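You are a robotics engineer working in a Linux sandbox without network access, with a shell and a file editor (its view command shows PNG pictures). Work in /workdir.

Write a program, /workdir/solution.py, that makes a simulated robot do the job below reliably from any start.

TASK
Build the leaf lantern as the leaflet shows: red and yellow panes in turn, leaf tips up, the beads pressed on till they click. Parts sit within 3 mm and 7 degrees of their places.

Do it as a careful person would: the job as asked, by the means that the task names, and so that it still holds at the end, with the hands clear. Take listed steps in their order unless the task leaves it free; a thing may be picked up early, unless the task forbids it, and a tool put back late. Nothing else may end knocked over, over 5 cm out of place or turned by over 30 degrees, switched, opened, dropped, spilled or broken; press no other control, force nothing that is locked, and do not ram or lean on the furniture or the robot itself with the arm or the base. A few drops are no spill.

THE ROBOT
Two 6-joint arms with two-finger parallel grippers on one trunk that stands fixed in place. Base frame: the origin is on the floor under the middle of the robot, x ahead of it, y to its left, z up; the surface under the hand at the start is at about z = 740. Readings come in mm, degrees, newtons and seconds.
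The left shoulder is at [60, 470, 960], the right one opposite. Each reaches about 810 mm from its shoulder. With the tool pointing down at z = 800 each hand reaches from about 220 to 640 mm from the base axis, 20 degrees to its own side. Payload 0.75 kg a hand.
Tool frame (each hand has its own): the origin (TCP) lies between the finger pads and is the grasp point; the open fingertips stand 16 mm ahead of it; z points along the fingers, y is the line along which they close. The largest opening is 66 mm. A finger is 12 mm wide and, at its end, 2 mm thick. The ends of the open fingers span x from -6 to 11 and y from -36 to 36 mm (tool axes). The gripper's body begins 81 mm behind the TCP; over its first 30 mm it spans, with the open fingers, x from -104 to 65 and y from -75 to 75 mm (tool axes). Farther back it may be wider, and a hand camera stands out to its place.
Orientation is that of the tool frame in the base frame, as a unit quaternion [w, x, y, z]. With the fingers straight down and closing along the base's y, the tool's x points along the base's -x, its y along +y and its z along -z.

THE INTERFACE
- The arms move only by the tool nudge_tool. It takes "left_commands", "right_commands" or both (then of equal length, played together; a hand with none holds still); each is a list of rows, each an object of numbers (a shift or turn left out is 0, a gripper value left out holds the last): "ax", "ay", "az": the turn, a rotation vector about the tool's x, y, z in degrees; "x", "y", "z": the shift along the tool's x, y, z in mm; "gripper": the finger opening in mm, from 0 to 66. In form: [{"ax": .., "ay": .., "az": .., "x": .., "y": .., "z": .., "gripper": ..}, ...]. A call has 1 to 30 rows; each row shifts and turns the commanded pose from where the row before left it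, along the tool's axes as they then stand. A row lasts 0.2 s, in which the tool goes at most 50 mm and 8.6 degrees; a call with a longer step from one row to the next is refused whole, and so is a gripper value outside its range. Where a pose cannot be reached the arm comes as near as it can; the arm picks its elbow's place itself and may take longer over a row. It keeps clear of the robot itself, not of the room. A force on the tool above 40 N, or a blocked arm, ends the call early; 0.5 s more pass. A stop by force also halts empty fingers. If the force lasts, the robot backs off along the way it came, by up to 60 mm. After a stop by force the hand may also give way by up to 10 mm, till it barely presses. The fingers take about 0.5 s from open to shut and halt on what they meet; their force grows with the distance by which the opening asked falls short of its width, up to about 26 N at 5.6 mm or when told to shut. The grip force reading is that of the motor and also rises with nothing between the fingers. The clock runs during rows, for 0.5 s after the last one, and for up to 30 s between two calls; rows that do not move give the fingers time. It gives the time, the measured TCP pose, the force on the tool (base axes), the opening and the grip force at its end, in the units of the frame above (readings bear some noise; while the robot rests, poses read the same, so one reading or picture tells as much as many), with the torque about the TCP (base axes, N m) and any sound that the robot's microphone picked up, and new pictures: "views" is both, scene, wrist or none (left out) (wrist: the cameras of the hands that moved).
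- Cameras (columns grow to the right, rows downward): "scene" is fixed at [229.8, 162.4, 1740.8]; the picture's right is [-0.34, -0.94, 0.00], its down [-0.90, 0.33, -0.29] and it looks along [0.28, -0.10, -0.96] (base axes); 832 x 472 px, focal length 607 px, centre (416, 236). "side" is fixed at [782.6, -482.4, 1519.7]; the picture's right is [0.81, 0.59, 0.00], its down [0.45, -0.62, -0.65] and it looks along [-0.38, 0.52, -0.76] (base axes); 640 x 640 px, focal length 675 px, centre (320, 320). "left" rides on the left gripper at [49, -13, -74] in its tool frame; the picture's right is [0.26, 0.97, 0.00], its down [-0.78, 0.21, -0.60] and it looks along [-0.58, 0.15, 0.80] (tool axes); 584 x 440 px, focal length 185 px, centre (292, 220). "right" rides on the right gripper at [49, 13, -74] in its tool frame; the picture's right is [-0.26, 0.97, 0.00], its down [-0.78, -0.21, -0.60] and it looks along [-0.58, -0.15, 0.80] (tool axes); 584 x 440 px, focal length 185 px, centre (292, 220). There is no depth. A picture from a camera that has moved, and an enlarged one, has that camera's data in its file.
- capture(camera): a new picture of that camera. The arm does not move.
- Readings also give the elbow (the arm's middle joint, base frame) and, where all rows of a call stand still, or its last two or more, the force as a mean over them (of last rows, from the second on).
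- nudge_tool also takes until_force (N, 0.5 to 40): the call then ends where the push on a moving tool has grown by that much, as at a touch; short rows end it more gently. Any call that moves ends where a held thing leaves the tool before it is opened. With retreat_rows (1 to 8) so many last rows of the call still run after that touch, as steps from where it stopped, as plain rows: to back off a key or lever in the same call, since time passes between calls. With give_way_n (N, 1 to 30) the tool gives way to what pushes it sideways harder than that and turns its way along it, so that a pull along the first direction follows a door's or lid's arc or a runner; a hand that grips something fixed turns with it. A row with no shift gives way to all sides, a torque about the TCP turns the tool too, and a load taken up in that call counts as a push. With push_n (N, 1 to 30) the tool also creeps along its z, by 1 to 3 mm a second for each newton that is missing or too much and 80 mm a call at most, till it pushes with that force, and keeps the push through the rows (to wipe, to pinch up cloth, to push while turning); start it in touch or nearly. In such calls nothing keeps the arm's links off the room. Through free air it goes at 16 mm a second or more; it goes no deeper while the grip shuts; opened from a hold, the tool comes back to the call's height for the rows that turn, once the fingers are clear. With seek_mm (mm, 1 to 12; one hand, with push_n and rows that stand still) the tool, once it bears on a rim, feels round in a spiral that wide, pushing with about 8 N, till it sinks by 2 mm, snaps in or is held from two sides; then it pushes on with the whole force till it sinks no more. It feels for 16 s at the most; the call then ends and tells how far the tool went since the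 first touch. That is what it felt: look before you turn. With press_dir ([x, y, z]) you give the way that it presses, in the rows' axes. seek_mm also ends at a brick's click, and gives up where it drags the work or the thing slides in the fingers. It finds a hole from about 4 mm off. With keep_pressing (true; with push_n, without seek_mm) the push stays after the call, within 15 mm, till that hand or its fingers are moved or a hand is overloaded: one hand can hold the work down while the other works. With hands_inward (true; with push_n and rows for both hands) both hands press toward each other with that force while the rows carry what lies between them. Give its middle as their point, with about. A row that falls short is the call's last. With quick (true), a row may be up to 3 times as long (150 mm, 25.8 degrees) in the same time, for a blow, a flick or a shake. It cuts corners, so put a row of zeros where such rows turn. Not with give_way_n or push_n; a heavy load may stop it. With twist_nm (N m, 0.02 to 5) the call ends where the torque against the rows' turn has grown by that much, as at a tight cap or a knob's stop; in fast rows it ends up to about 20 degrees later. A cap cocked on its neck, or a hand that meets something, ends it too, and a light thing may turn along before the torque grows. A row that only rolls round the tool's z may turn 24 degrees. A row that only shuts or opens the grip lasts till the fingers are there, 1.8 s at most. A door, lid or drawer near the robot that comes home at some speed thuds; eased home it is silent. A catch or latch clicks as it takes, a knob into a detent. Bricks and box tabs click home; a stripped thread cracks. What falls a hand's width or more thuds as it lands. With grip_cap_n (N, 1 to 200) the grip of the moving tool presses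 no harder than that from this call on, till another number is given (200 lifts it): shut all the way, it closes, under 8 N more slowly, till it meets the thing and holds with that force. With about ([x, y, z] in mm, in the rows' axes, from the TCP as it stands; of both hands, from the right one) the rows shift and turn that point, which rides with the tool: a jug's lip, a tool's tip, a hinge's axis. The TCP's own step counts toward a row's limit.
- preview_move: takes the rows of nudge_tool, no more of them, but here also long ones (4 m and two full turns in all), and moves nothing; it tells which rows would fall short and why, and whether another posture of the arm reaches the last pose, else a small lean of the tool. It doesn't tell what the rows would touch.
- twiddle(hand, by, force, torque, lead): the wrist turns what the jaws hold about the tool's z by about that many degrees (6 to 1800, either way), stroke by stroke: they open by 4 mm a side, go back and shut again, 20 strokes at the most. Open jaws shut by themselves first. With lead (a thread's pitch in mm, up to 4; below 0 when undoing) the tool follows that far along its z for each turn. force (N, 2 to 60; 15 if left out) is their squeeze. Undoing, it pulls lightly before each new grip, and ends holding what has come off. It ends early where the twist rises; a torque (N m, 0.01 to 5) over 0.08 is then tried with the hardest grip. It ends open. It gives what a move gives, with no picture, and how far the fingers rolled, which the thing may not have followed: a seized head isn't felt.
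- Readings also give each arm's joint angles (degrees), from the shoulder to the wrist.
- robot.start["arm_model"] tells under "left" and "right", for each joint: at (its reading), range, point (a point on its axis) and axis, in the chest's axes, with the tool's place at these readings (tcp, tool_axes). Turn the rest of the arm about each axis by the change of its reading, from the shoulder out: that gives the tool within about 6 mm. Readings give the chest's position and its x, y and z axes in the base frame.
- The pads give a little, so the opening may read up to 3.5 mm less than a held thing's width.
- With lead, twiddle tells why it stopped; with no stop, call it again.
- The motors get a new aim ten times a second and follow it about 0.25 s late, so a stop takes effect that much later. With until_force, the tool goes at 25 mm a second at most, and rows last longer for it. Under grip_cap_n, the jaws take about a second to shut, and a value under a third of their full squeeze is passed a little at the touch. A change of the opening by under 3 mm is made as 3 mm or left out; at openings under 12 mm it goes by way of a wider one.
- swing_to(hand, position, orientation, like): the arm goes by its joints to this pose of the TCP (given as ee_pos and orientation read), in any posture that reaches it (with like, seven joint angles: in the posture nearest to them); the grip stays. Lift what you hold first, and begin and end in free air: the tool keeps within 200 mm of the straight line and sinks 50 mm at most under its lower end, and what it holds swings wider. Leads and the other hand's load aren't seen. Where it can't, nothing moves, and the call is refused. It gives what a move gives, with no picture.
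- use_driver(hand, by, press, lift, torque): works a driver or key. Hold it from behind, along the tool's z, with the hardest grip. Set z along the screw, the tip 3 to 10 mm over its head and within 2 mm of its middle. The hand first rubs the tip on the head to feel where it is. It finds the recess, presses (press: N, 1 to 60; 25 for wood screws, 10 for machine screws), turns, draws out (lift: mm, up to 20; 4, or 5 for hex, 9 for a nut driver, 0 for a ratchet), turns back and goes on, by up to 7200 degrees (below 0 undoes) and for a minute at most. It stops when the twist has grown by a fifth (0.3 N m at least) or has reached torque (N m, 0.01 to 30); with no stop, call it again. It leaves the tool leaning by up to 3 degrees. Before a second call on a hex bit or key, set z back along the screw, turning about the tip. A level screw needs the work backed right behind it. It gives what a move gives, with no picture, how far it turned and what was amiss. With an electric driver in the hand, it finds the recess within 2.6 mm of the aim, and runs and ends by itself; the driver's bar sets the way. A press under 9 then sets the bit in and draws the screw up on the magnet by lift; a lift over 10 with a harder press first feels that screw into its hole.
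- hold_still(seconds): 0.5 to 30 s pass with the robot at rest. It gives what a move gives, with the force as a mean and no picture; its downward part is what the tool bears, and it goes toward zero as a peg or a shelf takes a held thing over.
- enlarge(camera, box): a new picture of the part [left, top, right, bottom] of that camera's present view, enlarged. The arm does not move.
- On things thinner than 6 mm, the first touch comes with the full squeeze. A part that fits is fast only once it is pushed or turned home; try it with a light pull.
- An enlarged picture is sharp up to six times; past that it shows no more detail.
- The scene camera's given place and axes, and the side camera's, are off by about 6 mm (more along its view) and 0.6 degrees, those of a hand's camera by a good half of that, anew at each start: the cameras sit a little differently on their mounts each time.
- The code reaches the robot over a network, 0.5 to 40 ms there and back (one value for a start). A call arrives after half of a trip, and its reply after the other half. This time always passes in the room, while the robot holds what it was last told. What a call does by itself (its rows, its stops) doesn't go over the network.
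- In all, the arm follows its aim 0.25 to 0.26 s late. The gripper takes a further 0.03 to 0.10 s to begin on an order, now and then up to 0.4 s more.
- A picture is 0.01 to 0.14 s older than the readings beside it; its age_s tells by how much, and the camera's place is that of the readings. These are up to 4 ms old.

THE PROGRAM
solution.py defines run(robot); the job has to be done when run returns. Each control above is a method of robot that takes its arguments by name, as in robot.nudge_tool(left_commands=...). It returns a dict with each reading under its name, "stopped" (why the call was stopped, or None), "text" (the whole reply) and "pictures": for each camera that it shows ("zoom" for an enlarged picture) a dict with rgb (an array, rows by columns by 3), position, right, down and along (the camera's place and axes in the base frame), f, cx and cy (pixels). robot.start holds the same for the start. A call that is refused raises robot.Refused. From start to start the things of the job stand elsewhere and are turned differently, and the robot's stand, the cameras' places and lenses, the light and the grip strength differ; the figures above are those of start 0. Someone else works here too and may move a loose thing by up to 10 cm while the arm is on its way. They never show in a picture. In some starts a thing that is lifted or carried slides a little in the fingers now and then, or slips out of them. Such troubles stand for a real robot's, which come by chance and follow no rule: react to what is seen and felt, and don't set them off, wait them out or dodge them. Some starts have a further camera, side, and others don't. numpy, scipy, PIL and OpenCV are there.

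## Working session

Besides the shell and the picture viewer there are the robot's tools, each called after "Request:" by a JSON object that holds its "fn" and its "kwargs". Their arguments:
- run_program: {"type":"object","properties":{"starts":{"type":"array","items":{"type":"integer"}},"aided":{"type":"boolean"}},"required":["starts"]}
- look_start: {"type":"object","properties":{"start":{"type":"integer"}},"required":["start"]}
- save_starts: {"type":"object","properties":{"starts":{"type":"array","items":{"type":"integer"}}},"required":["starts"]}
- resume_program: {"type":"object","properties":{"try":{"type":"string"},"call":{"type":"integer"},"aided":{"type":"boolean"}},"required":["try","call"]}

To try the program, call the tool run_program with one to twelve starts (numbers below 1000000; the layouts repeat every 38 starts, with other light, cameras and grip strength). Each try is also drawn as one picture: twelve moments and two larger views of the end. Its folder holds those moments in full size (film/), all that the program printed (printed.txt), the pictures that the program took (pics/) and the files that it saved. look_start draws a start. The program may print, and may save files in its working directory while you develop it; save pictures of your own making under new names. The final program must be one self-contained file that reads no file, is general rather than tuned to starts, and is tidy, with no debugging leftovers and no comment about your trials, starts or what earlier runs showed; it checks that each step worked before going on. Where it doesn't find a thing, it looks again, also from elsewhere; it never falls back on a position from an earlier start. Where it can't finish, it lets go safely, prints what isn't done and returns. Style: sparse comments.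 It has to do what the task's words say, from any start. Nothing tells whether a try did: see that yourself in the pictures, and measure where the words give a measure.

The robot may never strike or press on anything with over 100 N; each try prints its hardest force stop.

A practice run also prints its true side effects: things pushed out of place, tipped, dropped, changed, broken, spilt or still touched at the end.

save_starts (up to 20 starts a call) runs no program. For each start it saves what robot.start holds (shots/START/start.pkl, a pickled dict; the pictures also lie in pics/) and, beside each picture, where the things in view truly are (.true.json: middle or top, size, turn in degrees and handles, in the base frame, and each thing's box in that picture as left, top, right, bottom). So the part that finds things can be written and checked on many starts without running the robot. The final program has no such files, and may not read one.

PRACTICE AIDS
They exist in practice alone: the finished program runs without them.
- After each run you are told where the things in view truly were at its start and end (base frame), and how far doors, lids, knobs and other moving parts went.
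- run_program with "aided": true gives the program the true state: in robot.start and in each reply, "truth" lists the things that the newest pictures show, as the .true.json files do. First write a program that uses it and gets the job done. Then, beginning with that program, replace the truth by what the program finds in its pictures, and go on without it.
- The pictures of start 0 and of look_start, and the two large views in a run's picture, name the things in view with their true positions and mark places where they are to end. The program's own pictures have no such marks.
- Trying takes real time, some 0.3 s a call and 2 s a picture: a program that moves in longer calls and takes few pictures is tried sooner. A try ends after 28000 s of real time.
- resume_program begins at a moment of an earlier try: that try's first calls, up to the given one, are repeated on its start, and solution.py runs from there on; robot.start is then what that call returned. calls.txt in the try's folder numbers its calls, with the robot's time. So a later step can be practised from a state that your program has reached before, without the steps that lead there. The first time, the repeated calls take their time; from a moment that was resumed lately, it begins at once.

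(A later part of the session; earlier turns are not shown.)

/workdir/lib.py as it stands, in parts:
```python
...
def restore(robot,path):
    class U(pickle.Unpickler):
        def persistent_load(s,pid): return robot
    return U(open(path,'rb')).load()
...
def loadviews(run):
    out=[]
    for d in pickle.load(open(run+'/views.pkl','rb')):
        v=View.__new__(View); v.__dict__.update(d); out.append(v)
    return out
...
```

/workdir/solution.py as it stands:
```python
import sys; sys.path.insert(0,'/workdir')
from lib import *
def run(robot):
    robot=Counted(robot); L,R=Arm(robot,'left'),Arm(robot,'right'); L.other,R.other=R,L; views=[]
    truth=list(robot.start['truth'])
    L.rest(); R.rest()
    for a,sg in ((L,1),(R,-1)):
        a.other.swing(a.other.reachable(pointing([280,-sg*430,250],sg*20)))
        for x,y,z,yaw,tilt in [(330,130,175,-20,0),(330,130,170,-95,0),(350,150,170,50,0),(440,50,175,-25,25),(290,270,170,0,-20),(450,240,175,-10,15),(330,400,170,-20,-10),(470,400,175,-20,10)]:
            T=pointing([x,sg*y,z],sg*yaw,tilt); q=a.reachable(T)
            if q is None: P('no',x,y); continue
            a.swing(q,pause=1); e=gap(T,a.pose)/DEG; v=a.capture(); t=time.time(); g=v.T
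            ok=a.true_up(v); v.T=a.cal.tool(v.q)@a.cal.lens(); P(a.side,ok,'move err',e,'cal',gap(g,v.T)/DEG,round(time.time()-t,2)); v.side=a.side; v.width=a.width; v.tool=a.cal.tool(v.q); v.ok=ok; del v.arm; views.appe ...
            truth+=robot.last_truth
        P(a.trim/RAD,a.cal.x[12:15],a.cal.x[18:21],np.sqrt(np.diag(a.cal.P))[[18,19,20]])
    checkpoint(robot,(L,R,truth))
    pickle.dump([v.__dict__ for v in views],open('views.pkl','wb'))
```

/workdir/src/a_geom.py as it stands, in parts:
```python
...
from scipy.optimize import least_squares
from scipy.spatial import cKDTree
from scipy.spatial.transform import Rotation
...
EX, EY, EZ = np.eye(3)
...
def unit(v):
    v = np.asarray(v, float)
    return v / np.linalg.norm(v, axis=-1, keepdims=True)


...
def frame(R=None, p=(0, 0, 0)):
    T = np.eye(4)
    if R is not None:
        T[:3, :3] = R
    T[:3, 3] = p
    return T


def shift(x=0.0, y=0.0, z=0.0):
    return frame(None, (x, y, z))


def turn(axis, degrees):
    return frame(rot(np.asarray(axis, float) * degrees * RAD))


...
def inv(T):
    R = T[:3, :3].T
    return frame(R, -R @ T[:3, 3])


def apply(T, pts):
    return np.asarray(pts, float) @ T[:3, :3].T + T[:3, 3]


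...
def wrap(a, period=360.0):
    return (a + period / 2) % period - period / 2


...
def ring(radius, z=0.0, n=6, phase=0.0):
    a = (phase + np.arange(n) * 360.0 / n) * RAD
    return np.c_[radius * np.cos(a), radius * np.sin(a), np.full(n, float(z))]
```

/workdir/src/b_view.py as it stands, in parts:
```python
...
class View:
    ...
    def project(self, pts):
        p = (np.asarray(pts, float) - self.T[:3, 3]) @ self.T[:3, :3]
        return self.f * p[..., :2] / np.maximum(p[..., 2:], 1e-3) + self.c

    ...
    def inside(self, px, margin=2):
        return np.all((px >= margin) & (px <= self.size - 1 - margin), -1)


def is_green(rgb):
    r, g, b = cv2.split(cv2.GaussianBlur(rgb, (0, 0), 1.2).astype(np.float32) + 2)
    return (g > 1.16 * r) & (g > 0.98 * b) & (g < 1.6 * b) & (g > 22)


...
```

View /workdir/pics/m.png

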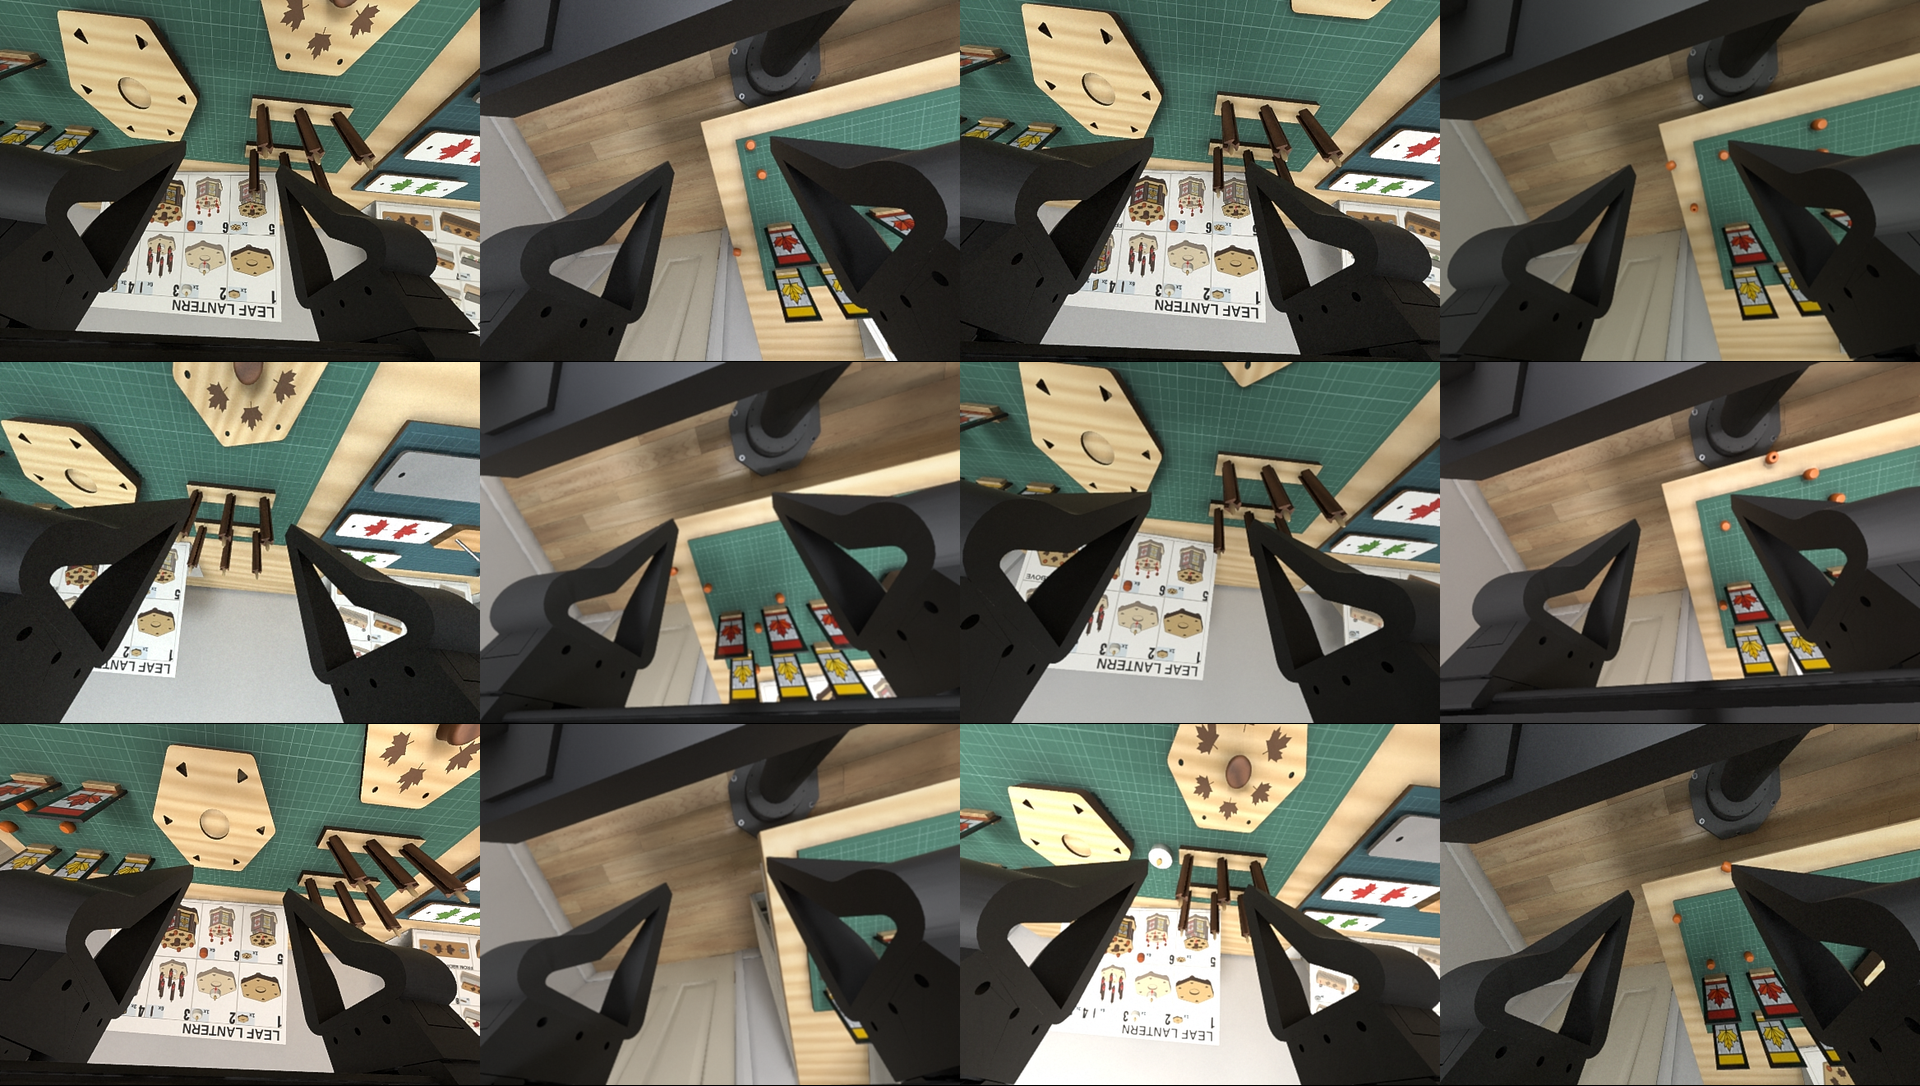

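```bash
cd /workdir && sed -i 's/^from scipy.spatial import cKDTree/from scipy.spatial import ConvexHull, cKDTree/' src/a_geom.py && cat > src/d_shapes.py <<'E'


# ---------------------------------------------------------------- shapes

def block(xs, ys, zs):
    return np.array(list(itertools.product(xs, ys, zs)), float)


def lathe(profile, n=20, phase=0.0):
    return np.concatenate([ring(r, z, n, phase) for r, z in profile])


def stack(outline, *levels):
    return np.concatenate([np.c_[outline[:, :2], np.full(len(outline), z)] for z in levels])


def triangle(side, corner, z=0.0):
    """A triangle with cut corners, one of them toward +x; the arguments are distances from its middle."""
    half = (2 * side - corner) / math.sqrt(3)
    return np.concatenate([apply(turn(EZ, a), [[corner, -half, z], [corner, half, z]]) for a in (0, 120, 240)])


def hexagon(flat, corner, z=0.0):
    """A hexagon with blunt corners toward multiples of 60 degrees."""
    half = 2 * flat - math.sqrt(3) * corner
    return np.concatenate([apply(turn(EZ, a), [[corner, -half, z], [corner, half, z]]) for a in range(0, 360, 60)])


class Solid:
    """A convex body. Its colour is one name, or a pair for its level faces and its sides."""

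    def __init__(self, pts, colour=None):
        hull = ConvexHull(pts)
        first, face = np.unique(np.round(hull.equations, 3) + 0.0, axis=0, return_index=True, return_inverse=True)[1:]
        self.planes, self.points, face = hull.equations[first], pts[hull.vertices], face.ravel()
        self.middle = (self.points.min(0) + self.points.max(0)) / 2
        self.radius = np.linalg.norm(self.points - self.middle, axis=1).max()
        level, side = colour if isinstance(colour, tuple) else (colour, colour)
        self.colours = [level if abs(n) > 0.99 else side for n in self.planes[:, 2]]
        self.edges = [(*pts[np.delete(hull.simplices[i], k)], face[i], face[j])
                      for i, around in enumerate(hull.neighbors) for k, j in enumerate(around) if face[i] != face[j]]
        self.facets = pts[hull.simplices]

    def distance(self, pts):
        return (pts @ self.planes[:, :3].T + self.planes[:, 3]).max(-1)

    def hides(self, eye, pts, grow):
        """Which points the body, grown by so much, hides from eye."""
        rate = (pts - eye) @ self.planes[:, :3].T
        at = (grow - self.planes[:, :3] @ eye - self.planes[:, 3]) / np.where(np.abs(rate) < 1e-9, 1e-9, rate)
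        return np.maximum(np.where(rate < 0, at, 0).max(1), 0) < np.minimum(np.where(rate < 0, 1, at).min(1), 1)

    def skin(self, pitch):
        """Points all over its surface."""
        pts = [self.points]
        for a, b, c in self.facets:
            n = int(max(np.linalg.norm(d) for d in (a - b, b - c, c - a)) / pitch * 1.5) + 1
            i, j = np.nonzero(np.add.outer(np.arange(n + 1), np.arange(n + 1)) <= n)
            pts.append(a + np.outer(i / n, b - a) + np.outer(j / n, c - a))
        pts = np.concatenate(pts)
        free, tree, kept = np.ones(len(pts), bool), cKDTree(pts), []
        for i in np.argsort(-(np.abs(pts @ self.planes[:, :3].T + self.planes[:, 3]) < 0.01).sum(1), kind="stable"):
            if free[i]:
                kept.append(i)
                free[tree.query_ball_point(pts[i], pitch * 0.8)] = False
        return pts[kept]


class Kind:
    """A kind of thing: convex bodies, and samples along the outlines of its patches of colour."""

    def __init__(self, name, solids, marks=(), pitch=3.0, skip=None):
        self.name, self.solids = name, solids
        self.points = np.concatenate([s.points for s in solids])
        self.middle = (self.points.min(0) + self.points.max(0)) / 2
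        self.radius = np.linalg.norm(self.points - self.middle, axis=1).max()
        self.skin = np.concatenate([s.skin(8) for s in solids])
        rows = []

        def add(a, b, inward, face, beyond, colour, pitch):
            n = int(np.linalg.norm(b - a) / pitch) + 1
            for at in a + np.outer((np.arange(n) + 0.5) / n, b - a):
                if not (skip and skip(at)):
                    rows.append((at, unit(b - a), inward, face, beyond, colour))

        for s in solids:
            for a, b, f, g in s.edges:
                face, other = s.planes[f, :3], s.planes[g, :3]
                if s.colours[f]:
                    inward = unit(face * (face @ other) - other)
                    add(a, b, inward, face, other * (s.colours[f] == s.colours[g]), s.colours[f], pitch)
        for loop, face, colour in marks:
            for a, b in zip(loop, np.roll(loop, 1, 0)):
                out = unit(np.cross(b - a, face))
                add(a, b, out * np.sign(out @ (a - loop.mean(0))), face, np.zeros(3), colour, 4)
        if rows:
            self.at, self.along, self.inward, self.face, self.beyond, self.colour = map(np.array, zip(*rows))


PIN_RING, BASE_TOP, RECESS = 62.0, 29.0, 4.0
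TENON, POST_TOP, PIN_TOP, ROOF_THICK = 11.7, 104.0, 117.0, 6.0
PANE_WIDE, PANE_HIGH, BEAD_HIGH, TABLE = 54.0, 88.0, 15.8, -9.0
SPOKES = [turn(EZ, 60 * k) @ shift(PIN_RING) for k in range(6)]


def in_groove(p):
    across = apply(turn(EZ, -wrap(math.degrees(math.atan2(p[1], p[0])) - 60, 120)
                        ), [np.hypot(p[0], p[1]), 0, 0])
    return abs(across[1]) < 3.2 and across[0] > 7 or (abs(p[2] - TENON) < 0.1 and np.hypot(p[0], p[1]) < 7)


BASE = Kind("base", [Solid(stack(hexagon(71.0, 80.6), 0, BASE_TOP), ("wood", None))],
            [(apply(S @ turn(EZ, 180), triangle(4.15, 6.7, BASE_TOP)), EZ, "wood") for S in SPOKES], 6,
            skip=lambda p: p[2] < 1 or np.hypot(p[0], p[1]) > 79.5)
ROOF = Kind("roof", [Solid(stack(hexagon(67.4, 76.8), 0, ROOF_THICK), ("wood", None)),
                     Solid(lathe([(11, 6), (11, 21)]), "brown"),
                     Solid(lathe([(11, 21), (13, 24), (13, 29), (11, 31)]), "brown")],
            [(apply(S, ring(2.9, z, 8)), n, "wood") for S in SPOKES for z, n in ((0, -EZ), (ROOF_THICK, EZ))], 6,
            skip=lambda p: np.hypot(p[0], p[1]) > 75.5 or abs(p[2] - 21) < 0.1)
LIGHT = Kind("tea light", [Solid(lathe([(19, 0), (19, 17)], 24), ("white", None)),
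                           Solid(lathe([(3, 17), (5, 25), (0.8, 38)], 12), "flame")])
POST = Kind("post", [Solid(lathe([(9.24, TENON), (9.24, POST_TOP)], 6, 30), "brown"),
                     Solid(np.r_[triangle(2.8, 4.55), stack(triangle(4.0, 6.5), 2.5, TENON)], "brown"),
                     Solid(lathe([(2.5, POST_TOP), (2.5, PIN_TOP - 4), (0.8, PIN_TOP)], 12), "wood")], skip=in_groove)
PANE = Kind("pane", [Solid(np.r_[block((-0.8, 0.8), (-25.5, 25.5), (0,)),
                                 block((-1.5, 1.5), (-27, 27), (2.5, PANE_HIGH))], "black")],
            [(np.array([[x, -20, 7], [x, 20, 7], [x, 20, 81], [x, -20, 81]]), EX * np.sign(x), "black") for x in (-1.5, 1.5)], 4)
BEAD = Kind("bead", [Solid(lathe([(6, 0), (7.8, 3), (7.8, 8), (7.5, 12), (5.5, BEAD_HIGH)], 16), "orange")])
RACK = Kind("rack", [Solid(block((-13, 13), (-20, 20), (0, 13)))])
STAND = Kind("stand", [Solid(block((-7, 7), (-21, 21), (0, 13)))])


class Thing:
    def __init__(self, kind, T, colour=None):
        self.kind, self.T, self.colour = kind, T, colour
        self.slot = None

    @property
    def middle(self):
        return apply(self.T, self.kind.middle)


def jaw(*sections):
    return np.concatenate([block((x0, x1), (y0, y1), (z,)) for x0, x1, y0, y1, z in sections])


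class Hand:
    """The gripper's bodies in the tool's frame."""

    TIP, WAIST, HEEL = (-2.7, 7, 0, 2, 16), (-21, 18.5, 1, 21, -32), (-29, 29, 2, 27, -46)
    FINGER = Solid(jaw(TIP, HEEL, (-24, 24, 2, 27, -72)))
    FINGER_SEEN = [Solid(jaw(TIP, WAIST)), Solid(jaw(WAIST, HEEL, (-29, 29, 2, 27, -56), (-22, 22, 2, 27, -72)))]
    FINGER_SKIN = FINGER.skin(4.5)

    def __init__(self, side):
        y = -14 if side == "left" else 14
        self.body = [Solid(b) for b in (
            block((-23, 23), (-76, 76), (-100, -72)), block((-38, 30), (-28, 28), (-135, -78)),
            np.array([(x, w, z) for w in (-24, 24) for x, z in ((-36, -112), (-62, -106), (-98, -90), (-108, -94),
                                                                (-119, -122), (-80, -141), (-36, -134))], float),
            lathe([(42, -135), (45, -225)], 8),
            np.r_[block((22,), (y - 4, y + 4), (-86, -78)), block((44, 64), (y - 12, y + 12), (-91, -72)), [[57, y, -68]]])]
        self.body_skin = np.concatenate([s.skin(10) for s in self.body])

    @staticmethod
    def sides(opening):
        return [frame(np.diag([1.0, s, 1]), (0, s * opening / 2, 0)) for s in (-1, 1)]

    def skin(self, opening):
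        """Surface points, and how much clearance each needs on top of the margin asked for."""
        pts = np.concatenate([apply(S, self.FINGER_SKIN) for S in self.sides(opening)] + [self.body_skin])
        return pts, np.clip(-pts[:, 2] / 20, 0, 4)

    def solids(self, T, opening):
        return [(self.FINGER, T @ S) for S in self.sides(opening)] + [(s, T) for s in self.body]

    def seen_solids(self, T, opening):
        return [(s, T @ S) for S in self.sides(opening) for s in self.FINGER_SEEN] + [(self.body[0], T)]
E
cat > t4.py <<'E'
from lib import *
t=time.time(); H=Hand('left'); print(time.time()-t,len(H.skin(20)[0]),[ (k.name,len(k.at),len(k.skin)) for k in (BASE,ROOF,LIGHT,POST,PANE,BEAD)])
# colour statistics at true places
for s in (4,7,8,11,15,16):
    run='runs/016_start%d'%s; V=loadviews(run); L,R,truth=restore(None,run+'/ck_0036.pkl')
    th={(t['name'],tuple(t['centre'][:2])):t for t in truth}
    b=[t for t in th.values() if t['name']=='lantern base'][0]['centre']
    O=np.array([-11.75,10.2,-749.])
    for side in ('left','right'):
        out={}
        for v in V:
            if v.side!=side: continue
            g=is_green(v.rgb); im=v.rgb.astype(float)+4
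            if g.sum()<3000: continue
            m=np.median(im[g],0); out.setdefault('mat',[]).append(np.log([m[0]/m[1],m[1]/m[2],m.mean()]))
            H=Hand(side)
            for t in th.values():
                c=np.array(t['centre'])+O
                pts={'lantern base':c+ring(40,15,8),'electric tea light':c+ring(13,-2,8),'grooved post':c+np.outer(np.arange(-30,31,10),EZ),'red leaf pane':c+np.outer(np.arange(-12,13,6),EY)+31*EZ,'yellow leaf pane':c+np.outer(np.arange(-12,13,6),EY)+31*EZ,'lantern roof':c+ring(60,-9,12,7),'wooden bead':c+ring(4,0,6)}[t['name']]
                px=v.project(pts); ok=v.inside(px)
                for sol,T in H.seen_solids(v.tool,v.width): Ti=np.linalg.inv(T); ok&=~sol.hides(apply(Ti,v.T[:3,3]),apply(Ti,pts),2)
                for u in px[ok]:
                    p=im[int(u[1]+.5),int(u[0]+.5)]; out.setdefault(t['name'],[]).append(np.log([p[0]/p[1],p[1]/p[2],p.mean()/m.mean()]))
        print(s,side[0],' | '.join('%s %s'%(k.split()[0][:3]+k.split()[-1][:4],' '.join('%.2f'%x for x in np.median(out[k],0))) for k in sorted(out) if len(out[k])>4))
E
python3 t4.py
```

```text
0.030596256256103516 2124 [('base', 150, 728), ('roof', 628, 566), ('tea light', 360, 82), ('post', 786, 125), ('pane', 480, 89), ('bead', 480, 14)]
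4 l eleligh -0.00 0.02 1.01 | gropost 0.36 0.39 -0.69 | lanbase 0.12 0.28 0.79 | lanroof 0.12 0.28 0.76 | matmat -0.40 0.15 4.52 | redpane 0.71 0.23 0.01 | woobead 0.62 0.98 -0.21 | yelpane 0.20 2.93 0.17
4 r eleligh 0.00 0.00 0.97 | gropost 0.37 0.37 -0.77 | lanbase 0.04 0.18 0.87 | lanroof 0.02 0.19 0.90 | matmat -0.40 0.11 4.67 | redpane 1.12 0.24 -0.43 | woobead 0.41 0.36 0.50 | yelpane 0.21 3.00 0.09
7 l eleligh 0.00 0.00 1.00 | gropost 0.35 0.36 -0.78 | lanbase 0.12 0.26 0.79 | lanroof 0.11 0.26 0.79 | matmat -0.41 0.13 4.56 | redpane 0.75 0.18 -0.06 | woobead 0.61 0.62 -0.04 | yelpane 0.20 3.15 0.18
7 r eleligh -0.01 0.04 1.10 | gropost 0.35 0.42 -0.68 | lanbase 0.07 0.26 0.89 | lanroof 0.07 0.27 0.94 | matmat -0.41 0.16 4.51 | redpane 1.14 0.31 -0.43 | woobead 0.58 0.73 0.25 | yelpane 0.20 2.73 0.17
8 l eleligh -0.01 0.00 0.97 | gropost 0.32 0.32 -0.72 | lanbase 0.10 0.27 0.75 | lanroof 0.12 0.28 0.68 | matmat -0.43 0.12 4.59 | redpane 0.73 0.08 -0.13
8 r eleligh 0.00 0.00 0.89 | gropost 0.30 0.29 -0.64 | lanbase 0.01 0.21 0.73 | lanroof 0.02 0.18 0.80 | matmat -0.39 0.11 4.70 | redpane 1.30 0.26 -0.52 | woobead 0.59 0.55 -0.31 | yelpane 0.20 2.33 0.20
11 l eleligh -0.00 0.03 0.97 | gropost 0.35 0.38 -0.78 | lanbase 0.12 0.27 0.77 | lanroof 0.12 0.26 0.75 | matmat -0.40 0.13 4.46 | redpane 0.82 0.24 -0.08 | woobead 0.68 0.88 -0.13 | yelpane 0.20 2.80 0.22
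11 r eleligh 0.02 -0.01 0.93 | gropost 0.39 0.35 -0.71 | lanbase 0.06 0.19 0.85 | lanroof 0.08 0.21 0.87 | matmat -0.37 0.12 4.67 | redpane 1.16 0.26 -0.41 | woobead 0.48 0.38 0.38 | yelpane 0.24 2.68 0.11
15 l eleligh 0.03 0.04 0.97 | gropost 0.40 0.39 -0.69 | lanbase 0.16 0.29 0.77 | lanroof 0.16 0.28 0.76 | matmat -0.36 0.15 4.52 | redpane 1.25 0.29 -0.26 | woobead 0.68 0.93 -0.10 | yelpane 0.24 2.56 0.17
15 r eleligh 0.00 0.00 0.83 | gropost 0.36 0.37 -0.80 | lanbase 0.02 0.17 0.78 | lanroof 0.02 0.19 0.75 | matmat -0.38 0.12 4.69 | redpane 1.14 0.22 -0.39 | woobead 0.59 0.67 0.06 | yelpane 0.21 2.16 0.11
16 l eleligh 0.00 0.04 0.84 | gropost 0.37 0.36 -0.68 | lanbase 0.05 0.27 0.77 | lanroof 0.11 0.27 0.70 | matmat -0.37 0.14 4.68 | redpane 0.83 0.07 -0.01 | woobead 0.65 0.88 -0.08 | yelpane 0.22 2.58 0.24
16 r eleligh -0.00 0.01 0.99 | gropost 0.34 0.35 -0.55 | lanbase 0.08 0.24 0.82 | lanroof 0.06 0.23 0.90 | matmat -0.41 0.13 4.52 | redpane 1.30 0.30 -0.51 | woobead 0.49 0.48 0.47 | yelpane 0.20 2.68 0.24
```

```bash
cd /workdir; ls; ls src; wc -l src/*.py lib.py solution.py; ls runs | tail -20
```

```text
__pycache__
dev.py
lib.py
mont.py
pics
plot.py
runs
shots
show.py
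solution.py
src
start0
summ.py
t1.py
t2.py
t3.py
t4.py
t_fit.py
t_fr.py
t_g2.py
t_g3.py
t_g4.py
t_grid.py
t_hand.py
t_rect.py
a_geom.py
b_view.py
c_arm.py
d_shapes.py
   88 src/a_geom.py
  155 src/b_view.py
  347 src/c_arm.py
  178 src/d_shapes.py
   77 lib.py
   17 solution.py
  862 total
004_start9
005_start1
005_start3
006_start1
006_start3
007_start9
008_start9
009_start9
010_start9
011_start9
012_start9
013_start9
014_start9
015_start9
016_start11
016_start15
016_start16
016_start4
016_start7
016_start8
```

```bash
cd /workdir; cat src/a_geom.py src/b_view.py
```

```text
import itertools
import math

import cv2
import numpy as np
from scipy import ndimage
from scipy.optimize import least_squares
from scipy.spatial import ConvexHull, cKDTree
from scipy.spatial.transform import Rotation

cv2.setNumThreads(1)
RAD = math.pi / 180
EX, EY, EZ = np.eye(3)


# ---------------------------------------------------------------- geometry

def unit(v):
    v = np.asarray(v, float)
    return v / np.linalg.norm(v, axis=-1, keepdims=True)


def rot(vec):
    return cv2.Rodrigues(np.asarray(vec, float).reshape(3, 1))[0]


def rotvec(R):
    return Rotation.from_matrix(R[:3, :3]).as_rotvec()


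def frame(R=None, p=(0, 0, 0)):
    T = np.eye(4)
    if R is not None:
        T[:3, :3] = R
    T[:3, 3] = p
    return T


def shift(x=0.0, y=0.0, z=0.0):
    return frame(None, (x, y, z))


def turn(axis, degrees):
    return frame(rot(np.asarray(axis, float) * degrees * RAD))


def raised(T, dz):
    return shift(z=dz) @ T


def inv(T):
    R = T[:3, :3].T
    return frame(R, -R @ T[:3, 3])


def apply(T, pts):
    return np.asarray(pts, float) @ T[:3, :3].T + T[:3, 3]


def nudged(T, d):
    """T shifted by d[:3] and turned by d[3:] about its own origin, in outer axes."""
    return frame(rot(d[3:]) @ T[:3, :3], T[:3, 3] + d[:3])


def gap(A, B):
    """The d for which nudged(A, d) is B."""
    return np.r_[B[:3, 3] - A[:3, 3], rotvec(B[:3, :3] @ A[:3, :3].T)]


def heading(T):
    return math.degrees(math.atan2(T[1, 0], T[0, 0]))


def lean(T):
    return math.degrees(math.acos(min(1.0, max(-1.0, T[2, 2]))))


def wrap(a, period=360.0):
    return (a + period / 2) % period - period / 2


def upright(p, yaw=0.0):
    return shift(*p) @ turn(EZ, yaw)


def ring(radius, z=0.0, n=6, phase=0.0):
    a = (phase + np.arange(n) * 360.0 / n) * RAD
    return np.c_[radius * np.cos(a), radius * np.sin(a), np.full(n, float(z))]


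# ---------------------------------------------------------------- pictures

class View:
    """A picture with its camera's pose T (x right, y down, z along the view)."""

    def __init__(self, pic):
        self.rgb = np.asarray(pic["rgb"])
        self.f, self.c = float(pic["f"]), np.array([pic["cx"], pic["cy"]], float) - 0.5
        u, _, vt = np.linalg.svd(np.c_[pic["right"], pic["down"], pic["along"]])
        self.told = frame(u @ vt, pic["position"])
        self.T = self.told
        self.size = np.array(self.rgb.shape[1::-1])

    def project(self, pts):
        p = (np.asarray(pts, float) - self.T[:3, 3]) @ self.T[:3, :3]
        return self.f * p[..., :2] / np.maximum(p[..., 2:], 1e-3) + self.c

    def rays(self, px):
        px = np.asarray(px, float)
        return np.concatenate([(px - self.c) / self.f, np.ones(px.shape[:-1] + (1,))], -1)

    def on_level(self, px, z):
        d = self.rays(px) @ self.T[:3, :3].T
        return self.T[:3, 3] + d * ((z - self.T[2, 3]) / d[..., 2:])

    def inside(self, px, margin=2):
        return np.all((px >= margin) & (px <= self.size - 1 - margin), -1)


def is_green(rgb):
    r, g, b = cv2.split(cv2.GaussianBlur(rgb, (0, 0), 1.2).astype(np.float32) + 2)
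    return (g > 1.16 * r) & (g > 0.98 * b) & (g < 1.6 * b) & (g > 22)


def grid_ridges(view):
    """Points on the mat's printed lines: their places, directions and contrasts."""
    mask = cv2.erode(is_green(view.rgb).astype(np.uint8), np.ones((5, 5), np.uint8))
    g = np.log(view.rgb.astype(np.float32).sum(2) + 12)
    g = cv2.GaussianBlur(g, (0, 0), 1.0)
    d1, d2, mid = np.array([-0.5, 0, 0.5]), np.array([1.0, -2, 1]), np.array([0.0, 1, 0])
    gx, gy, xx, yy, xy = (cv2.sepFilter2D(g, -1, a, b) for a, b in
                          ((d1, mid), (mid, d1), (d2, mid), (mid, d2), (d1, d1)))
    root = np.sqrt((xx - yy) ** 2 / 4 + xy ** 2)
    strong, weak = root - (xx + yy) / 2, root + (xx + yy) / 2
    v, u = np.nonzero((mask > 0) & (strong > 0.012) & (np.abs(weak) < 0.35 * strong))
    a = 0.5 * np.arctan2(2 * xy[v, u], (xx - yy)[v, u]) + math.pi / 2
    n = np.c_[np.cos(a), np.sin(a)]
    t = (gx[v, u] * n[:, 0] + gy[v, u] * n[:, 1]) / strong[v, u]
    keep = np.abs(t) < 0.55
    return (np.c_[u, v] + t[:, None] * n)[keep], a[keep] + math.pi / 2, strong[v, u][keep]


def line_planes(view, px, angle):
    """Normals of the planes through the camera and lines of the picture."""
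    return unit(np.cross(view.rays(px), np.c_[np.cos(angle), np.sin(angle), np.zeros(len(px))]))


def grid_turn(view, px, angle, R):
    """The camera's orientation from long straight runs of the grid's lines."""
    some = slice(None, None, 1 + len(px) // 500)
    at, along = px[some].copy(), angle[some].copy()
    near = cKDTree(px).query(at, min(len(px), 300))[1]
    for length, width in ((5, 1.2), (9, 0.9), (15, 0.7), (25, 0.6), (40, 0.5)):
        cos, sin = np.cos(along)[:, None], np.sin(along)[:, None]
        dx, dy = np.moveaxis(px[near] - at[:, None], -1, 0)
        s, t = dx * cos + dy * sin, dy * cos - dx * sin
        w = (np.abs(s) < length) * np.exp(-0.5 * (t / width) ** 2) * (np.abs(np.sin(angle[near] - along[:, None])) < 0.3)
        count = w.sum(1) + 1e-6
        s0, t0 = (w * s).sum(1) / count, (w * t).sum(1) / count
        spread = (w * (s - s0[:, None]) ** 2).sum(1) + 1
        slope = (w * (s - s0[:, None]) * t).sum(1) / spread
        at += (t0 - slope * s0)[:, None] * np.c_[-sin, cos]
        along += np.arctan(slope)
    planes = line_planes(view, at, along)
    for scale in (0.15, 0.1, 0.06, 0.04, 0.02, 0.015, 0.01, 0.01):
        n = planes @ R.T
        axis = (np.abs(n[:, 0]) > np.abs(n[:, 1])).astype(int)
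        e, J = n[np.arange(len(n)), axis], np.cross(n, np.eye(3)[axis])
        w = spread * (count > 12) / (1 + (e / scale) ** 2) ** 2
        R = rot(np.linalg.solve((J.T * w) @ J + np.eye(3), -(J.T * w) @ e)) @ R
    return R


def fit_grid(view, rays, strength, axis, R, p, centre, stages):
    """Fit the camera to the nearest grid lines, first round centre and then ever wider."""
    rows, R0 = np.arange(len(rays)), R
    for reach, scale in stages:
        d = rays @ R.T
        hit = d * (-p[2] / d[:, 2:])
        at = (hit + p)[rows, axis]
        e = wrap(at, 10)
        grad = np.eye(3)[axis] - np.outer(d[rows, axis] / d[:, 2], EZ)
        J = np.c_[grad, np.cross(hit, grad)]
        coarse = np.linalg.norm(grad, axis=1) * (hit @ R[:, 2]) / view.f
        w = np.minimum(strength, 0.06) / 0.06 * (coarse < 2.0) / coarse ** 2
        w *= np.exp(-0.5 * np.sum(((hit + p)[:, :2] - centre) ** 2, 1) / reach ** 2)
        w /= (1 + (e / (scale * np.maximum(coarse, 0.8))) ** 2) ** 2
        hold = np.r_[1e-3, 1e-3, 1e-3, [3 / RAD ** 2] * 3]
        H = (J.T * w) @ J + np.diag(hold)
        step = np.linalg.solve(H, -(J.T * w) @ e - hold * np.r_[0, 0, 0, rotvec(R @ R0.T)])
        p, R = p + step[:3], rot(step[3:]) @ R
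    sharp = coarse < 2.0
    fits = sharp & (np.abs(e) < 0.6 * np.maximum(coarse, 0.7))
    share = min(fits[axis == k].sum() / (sharp[axis == k].sum() + 15) for k in (0, 1))
    return share, frame(R, p), np.linalg.inv(H), fits, at, coarse


def grid_pose(view, guess, lost):
    """The camera's pose over the mat (the plane z = 0, bold lines at multiples of 50) and its covariance."""
    px, angle, strength = grid_ridges(view)
    if len(px) < 300:
        return None
    R, p = guess[:3, :3], guess[:3, 3]
    if lost:
        R = grid_turn(view, px, angle, R)
    rays, n = view.rays(px), np.abs(line_planes(view, px, angle) @ R.T)
    down = -(unit(rays) @ R.T)[:, 2]
    coarse = p[2] / np.maximum(down, 1e-3) ** 1.5 / view.f / np.linalg.norm(rays, axis=1) ** 1.5
    keep = (down > 0.2) & (coarse < 2.4) & (n[:, :2].min(1) < 0.2)
    rays, strength, coarse, axis = rays[keep], strength[keep], coarse[keep], (n[keep, 0] < n[keep, 1]).astype(int)
    if min((axis == 0).sum(), (axis == 1).sum()) < 100:
        return None

    # Seeds: patches of the mat, and the heights at which their lines fall in step with a 10 mm pitch.
    d = rays @ R.T
    spot = -d[:, :2] / d[:, 2:]
    slope = spot[np.arange(len(spot)), axis]
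    heights = p[2] + (np.arange(-30, 30.1, 0.5) if lost else np.arange(-2, 2.1, 0.5))
    some = slice(None, None, 1 + len(spot) // 1500)
    waves = np.exp(2j * math.pi / 10 * np.outer(heights, slope[some]))
    seeds = []
    for centre in spot[np.argsort(coarse)[:len(spot) * 2 // 3:len(spot) // 18]]:
        near = np.exp(-0.5 * np.sum((spot[some] - centre) ** 2, 1) * (p[2] / (35 if lost else 80)) ** 2)
        sums = np.stack([waves @ (near * (axis[some] == k)) for k in (0, 1)], 1)
        best = np.argmax(np.abs(sums).prod(1))
        at = p[:2] + wrap(-np.angle(sums[best]) * 10 / (2 * math.pi) - p[:2], 10)
        seeds.append((np.abs(sums[best]).prod(), np.r_[at, heights[best]], at + centre * heights[best]))
    stages = [(30, 1.5), (40, 1.2), (55, 1), (75, 1), (100, 1), (150, .8), (300, .6), (900, .4), (900, .4), (900, .3)]
    for _, start, centre in sorted(seeds, key=lambda s: -s[0])[:7:2]:
        share, T, cov, fits, at, coarse = fit_grid(view, rays, strength, axis, R, start, centre, stages[0 if lost else 4:])
        if share > 0.78:
            break
    else:
        return None
    for k in (0, 1):
        pitch = 10
        if lost:
            m = fits & (axis == k)
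            line, level = np.round(at[m] / 10).astype(int) % 5, strength[m] * coarse[m]
            T[k, 3] -= 10 * np.argmax([np.median(level[line == i]) if (line == i).sum() > 8 else 0 for i in range(5)])
            pitch = 50
        T[k, 3] = guess[k, 3] + wrap(T[k, 3] - guess[k, 3], pitch)
    return T, cov
```

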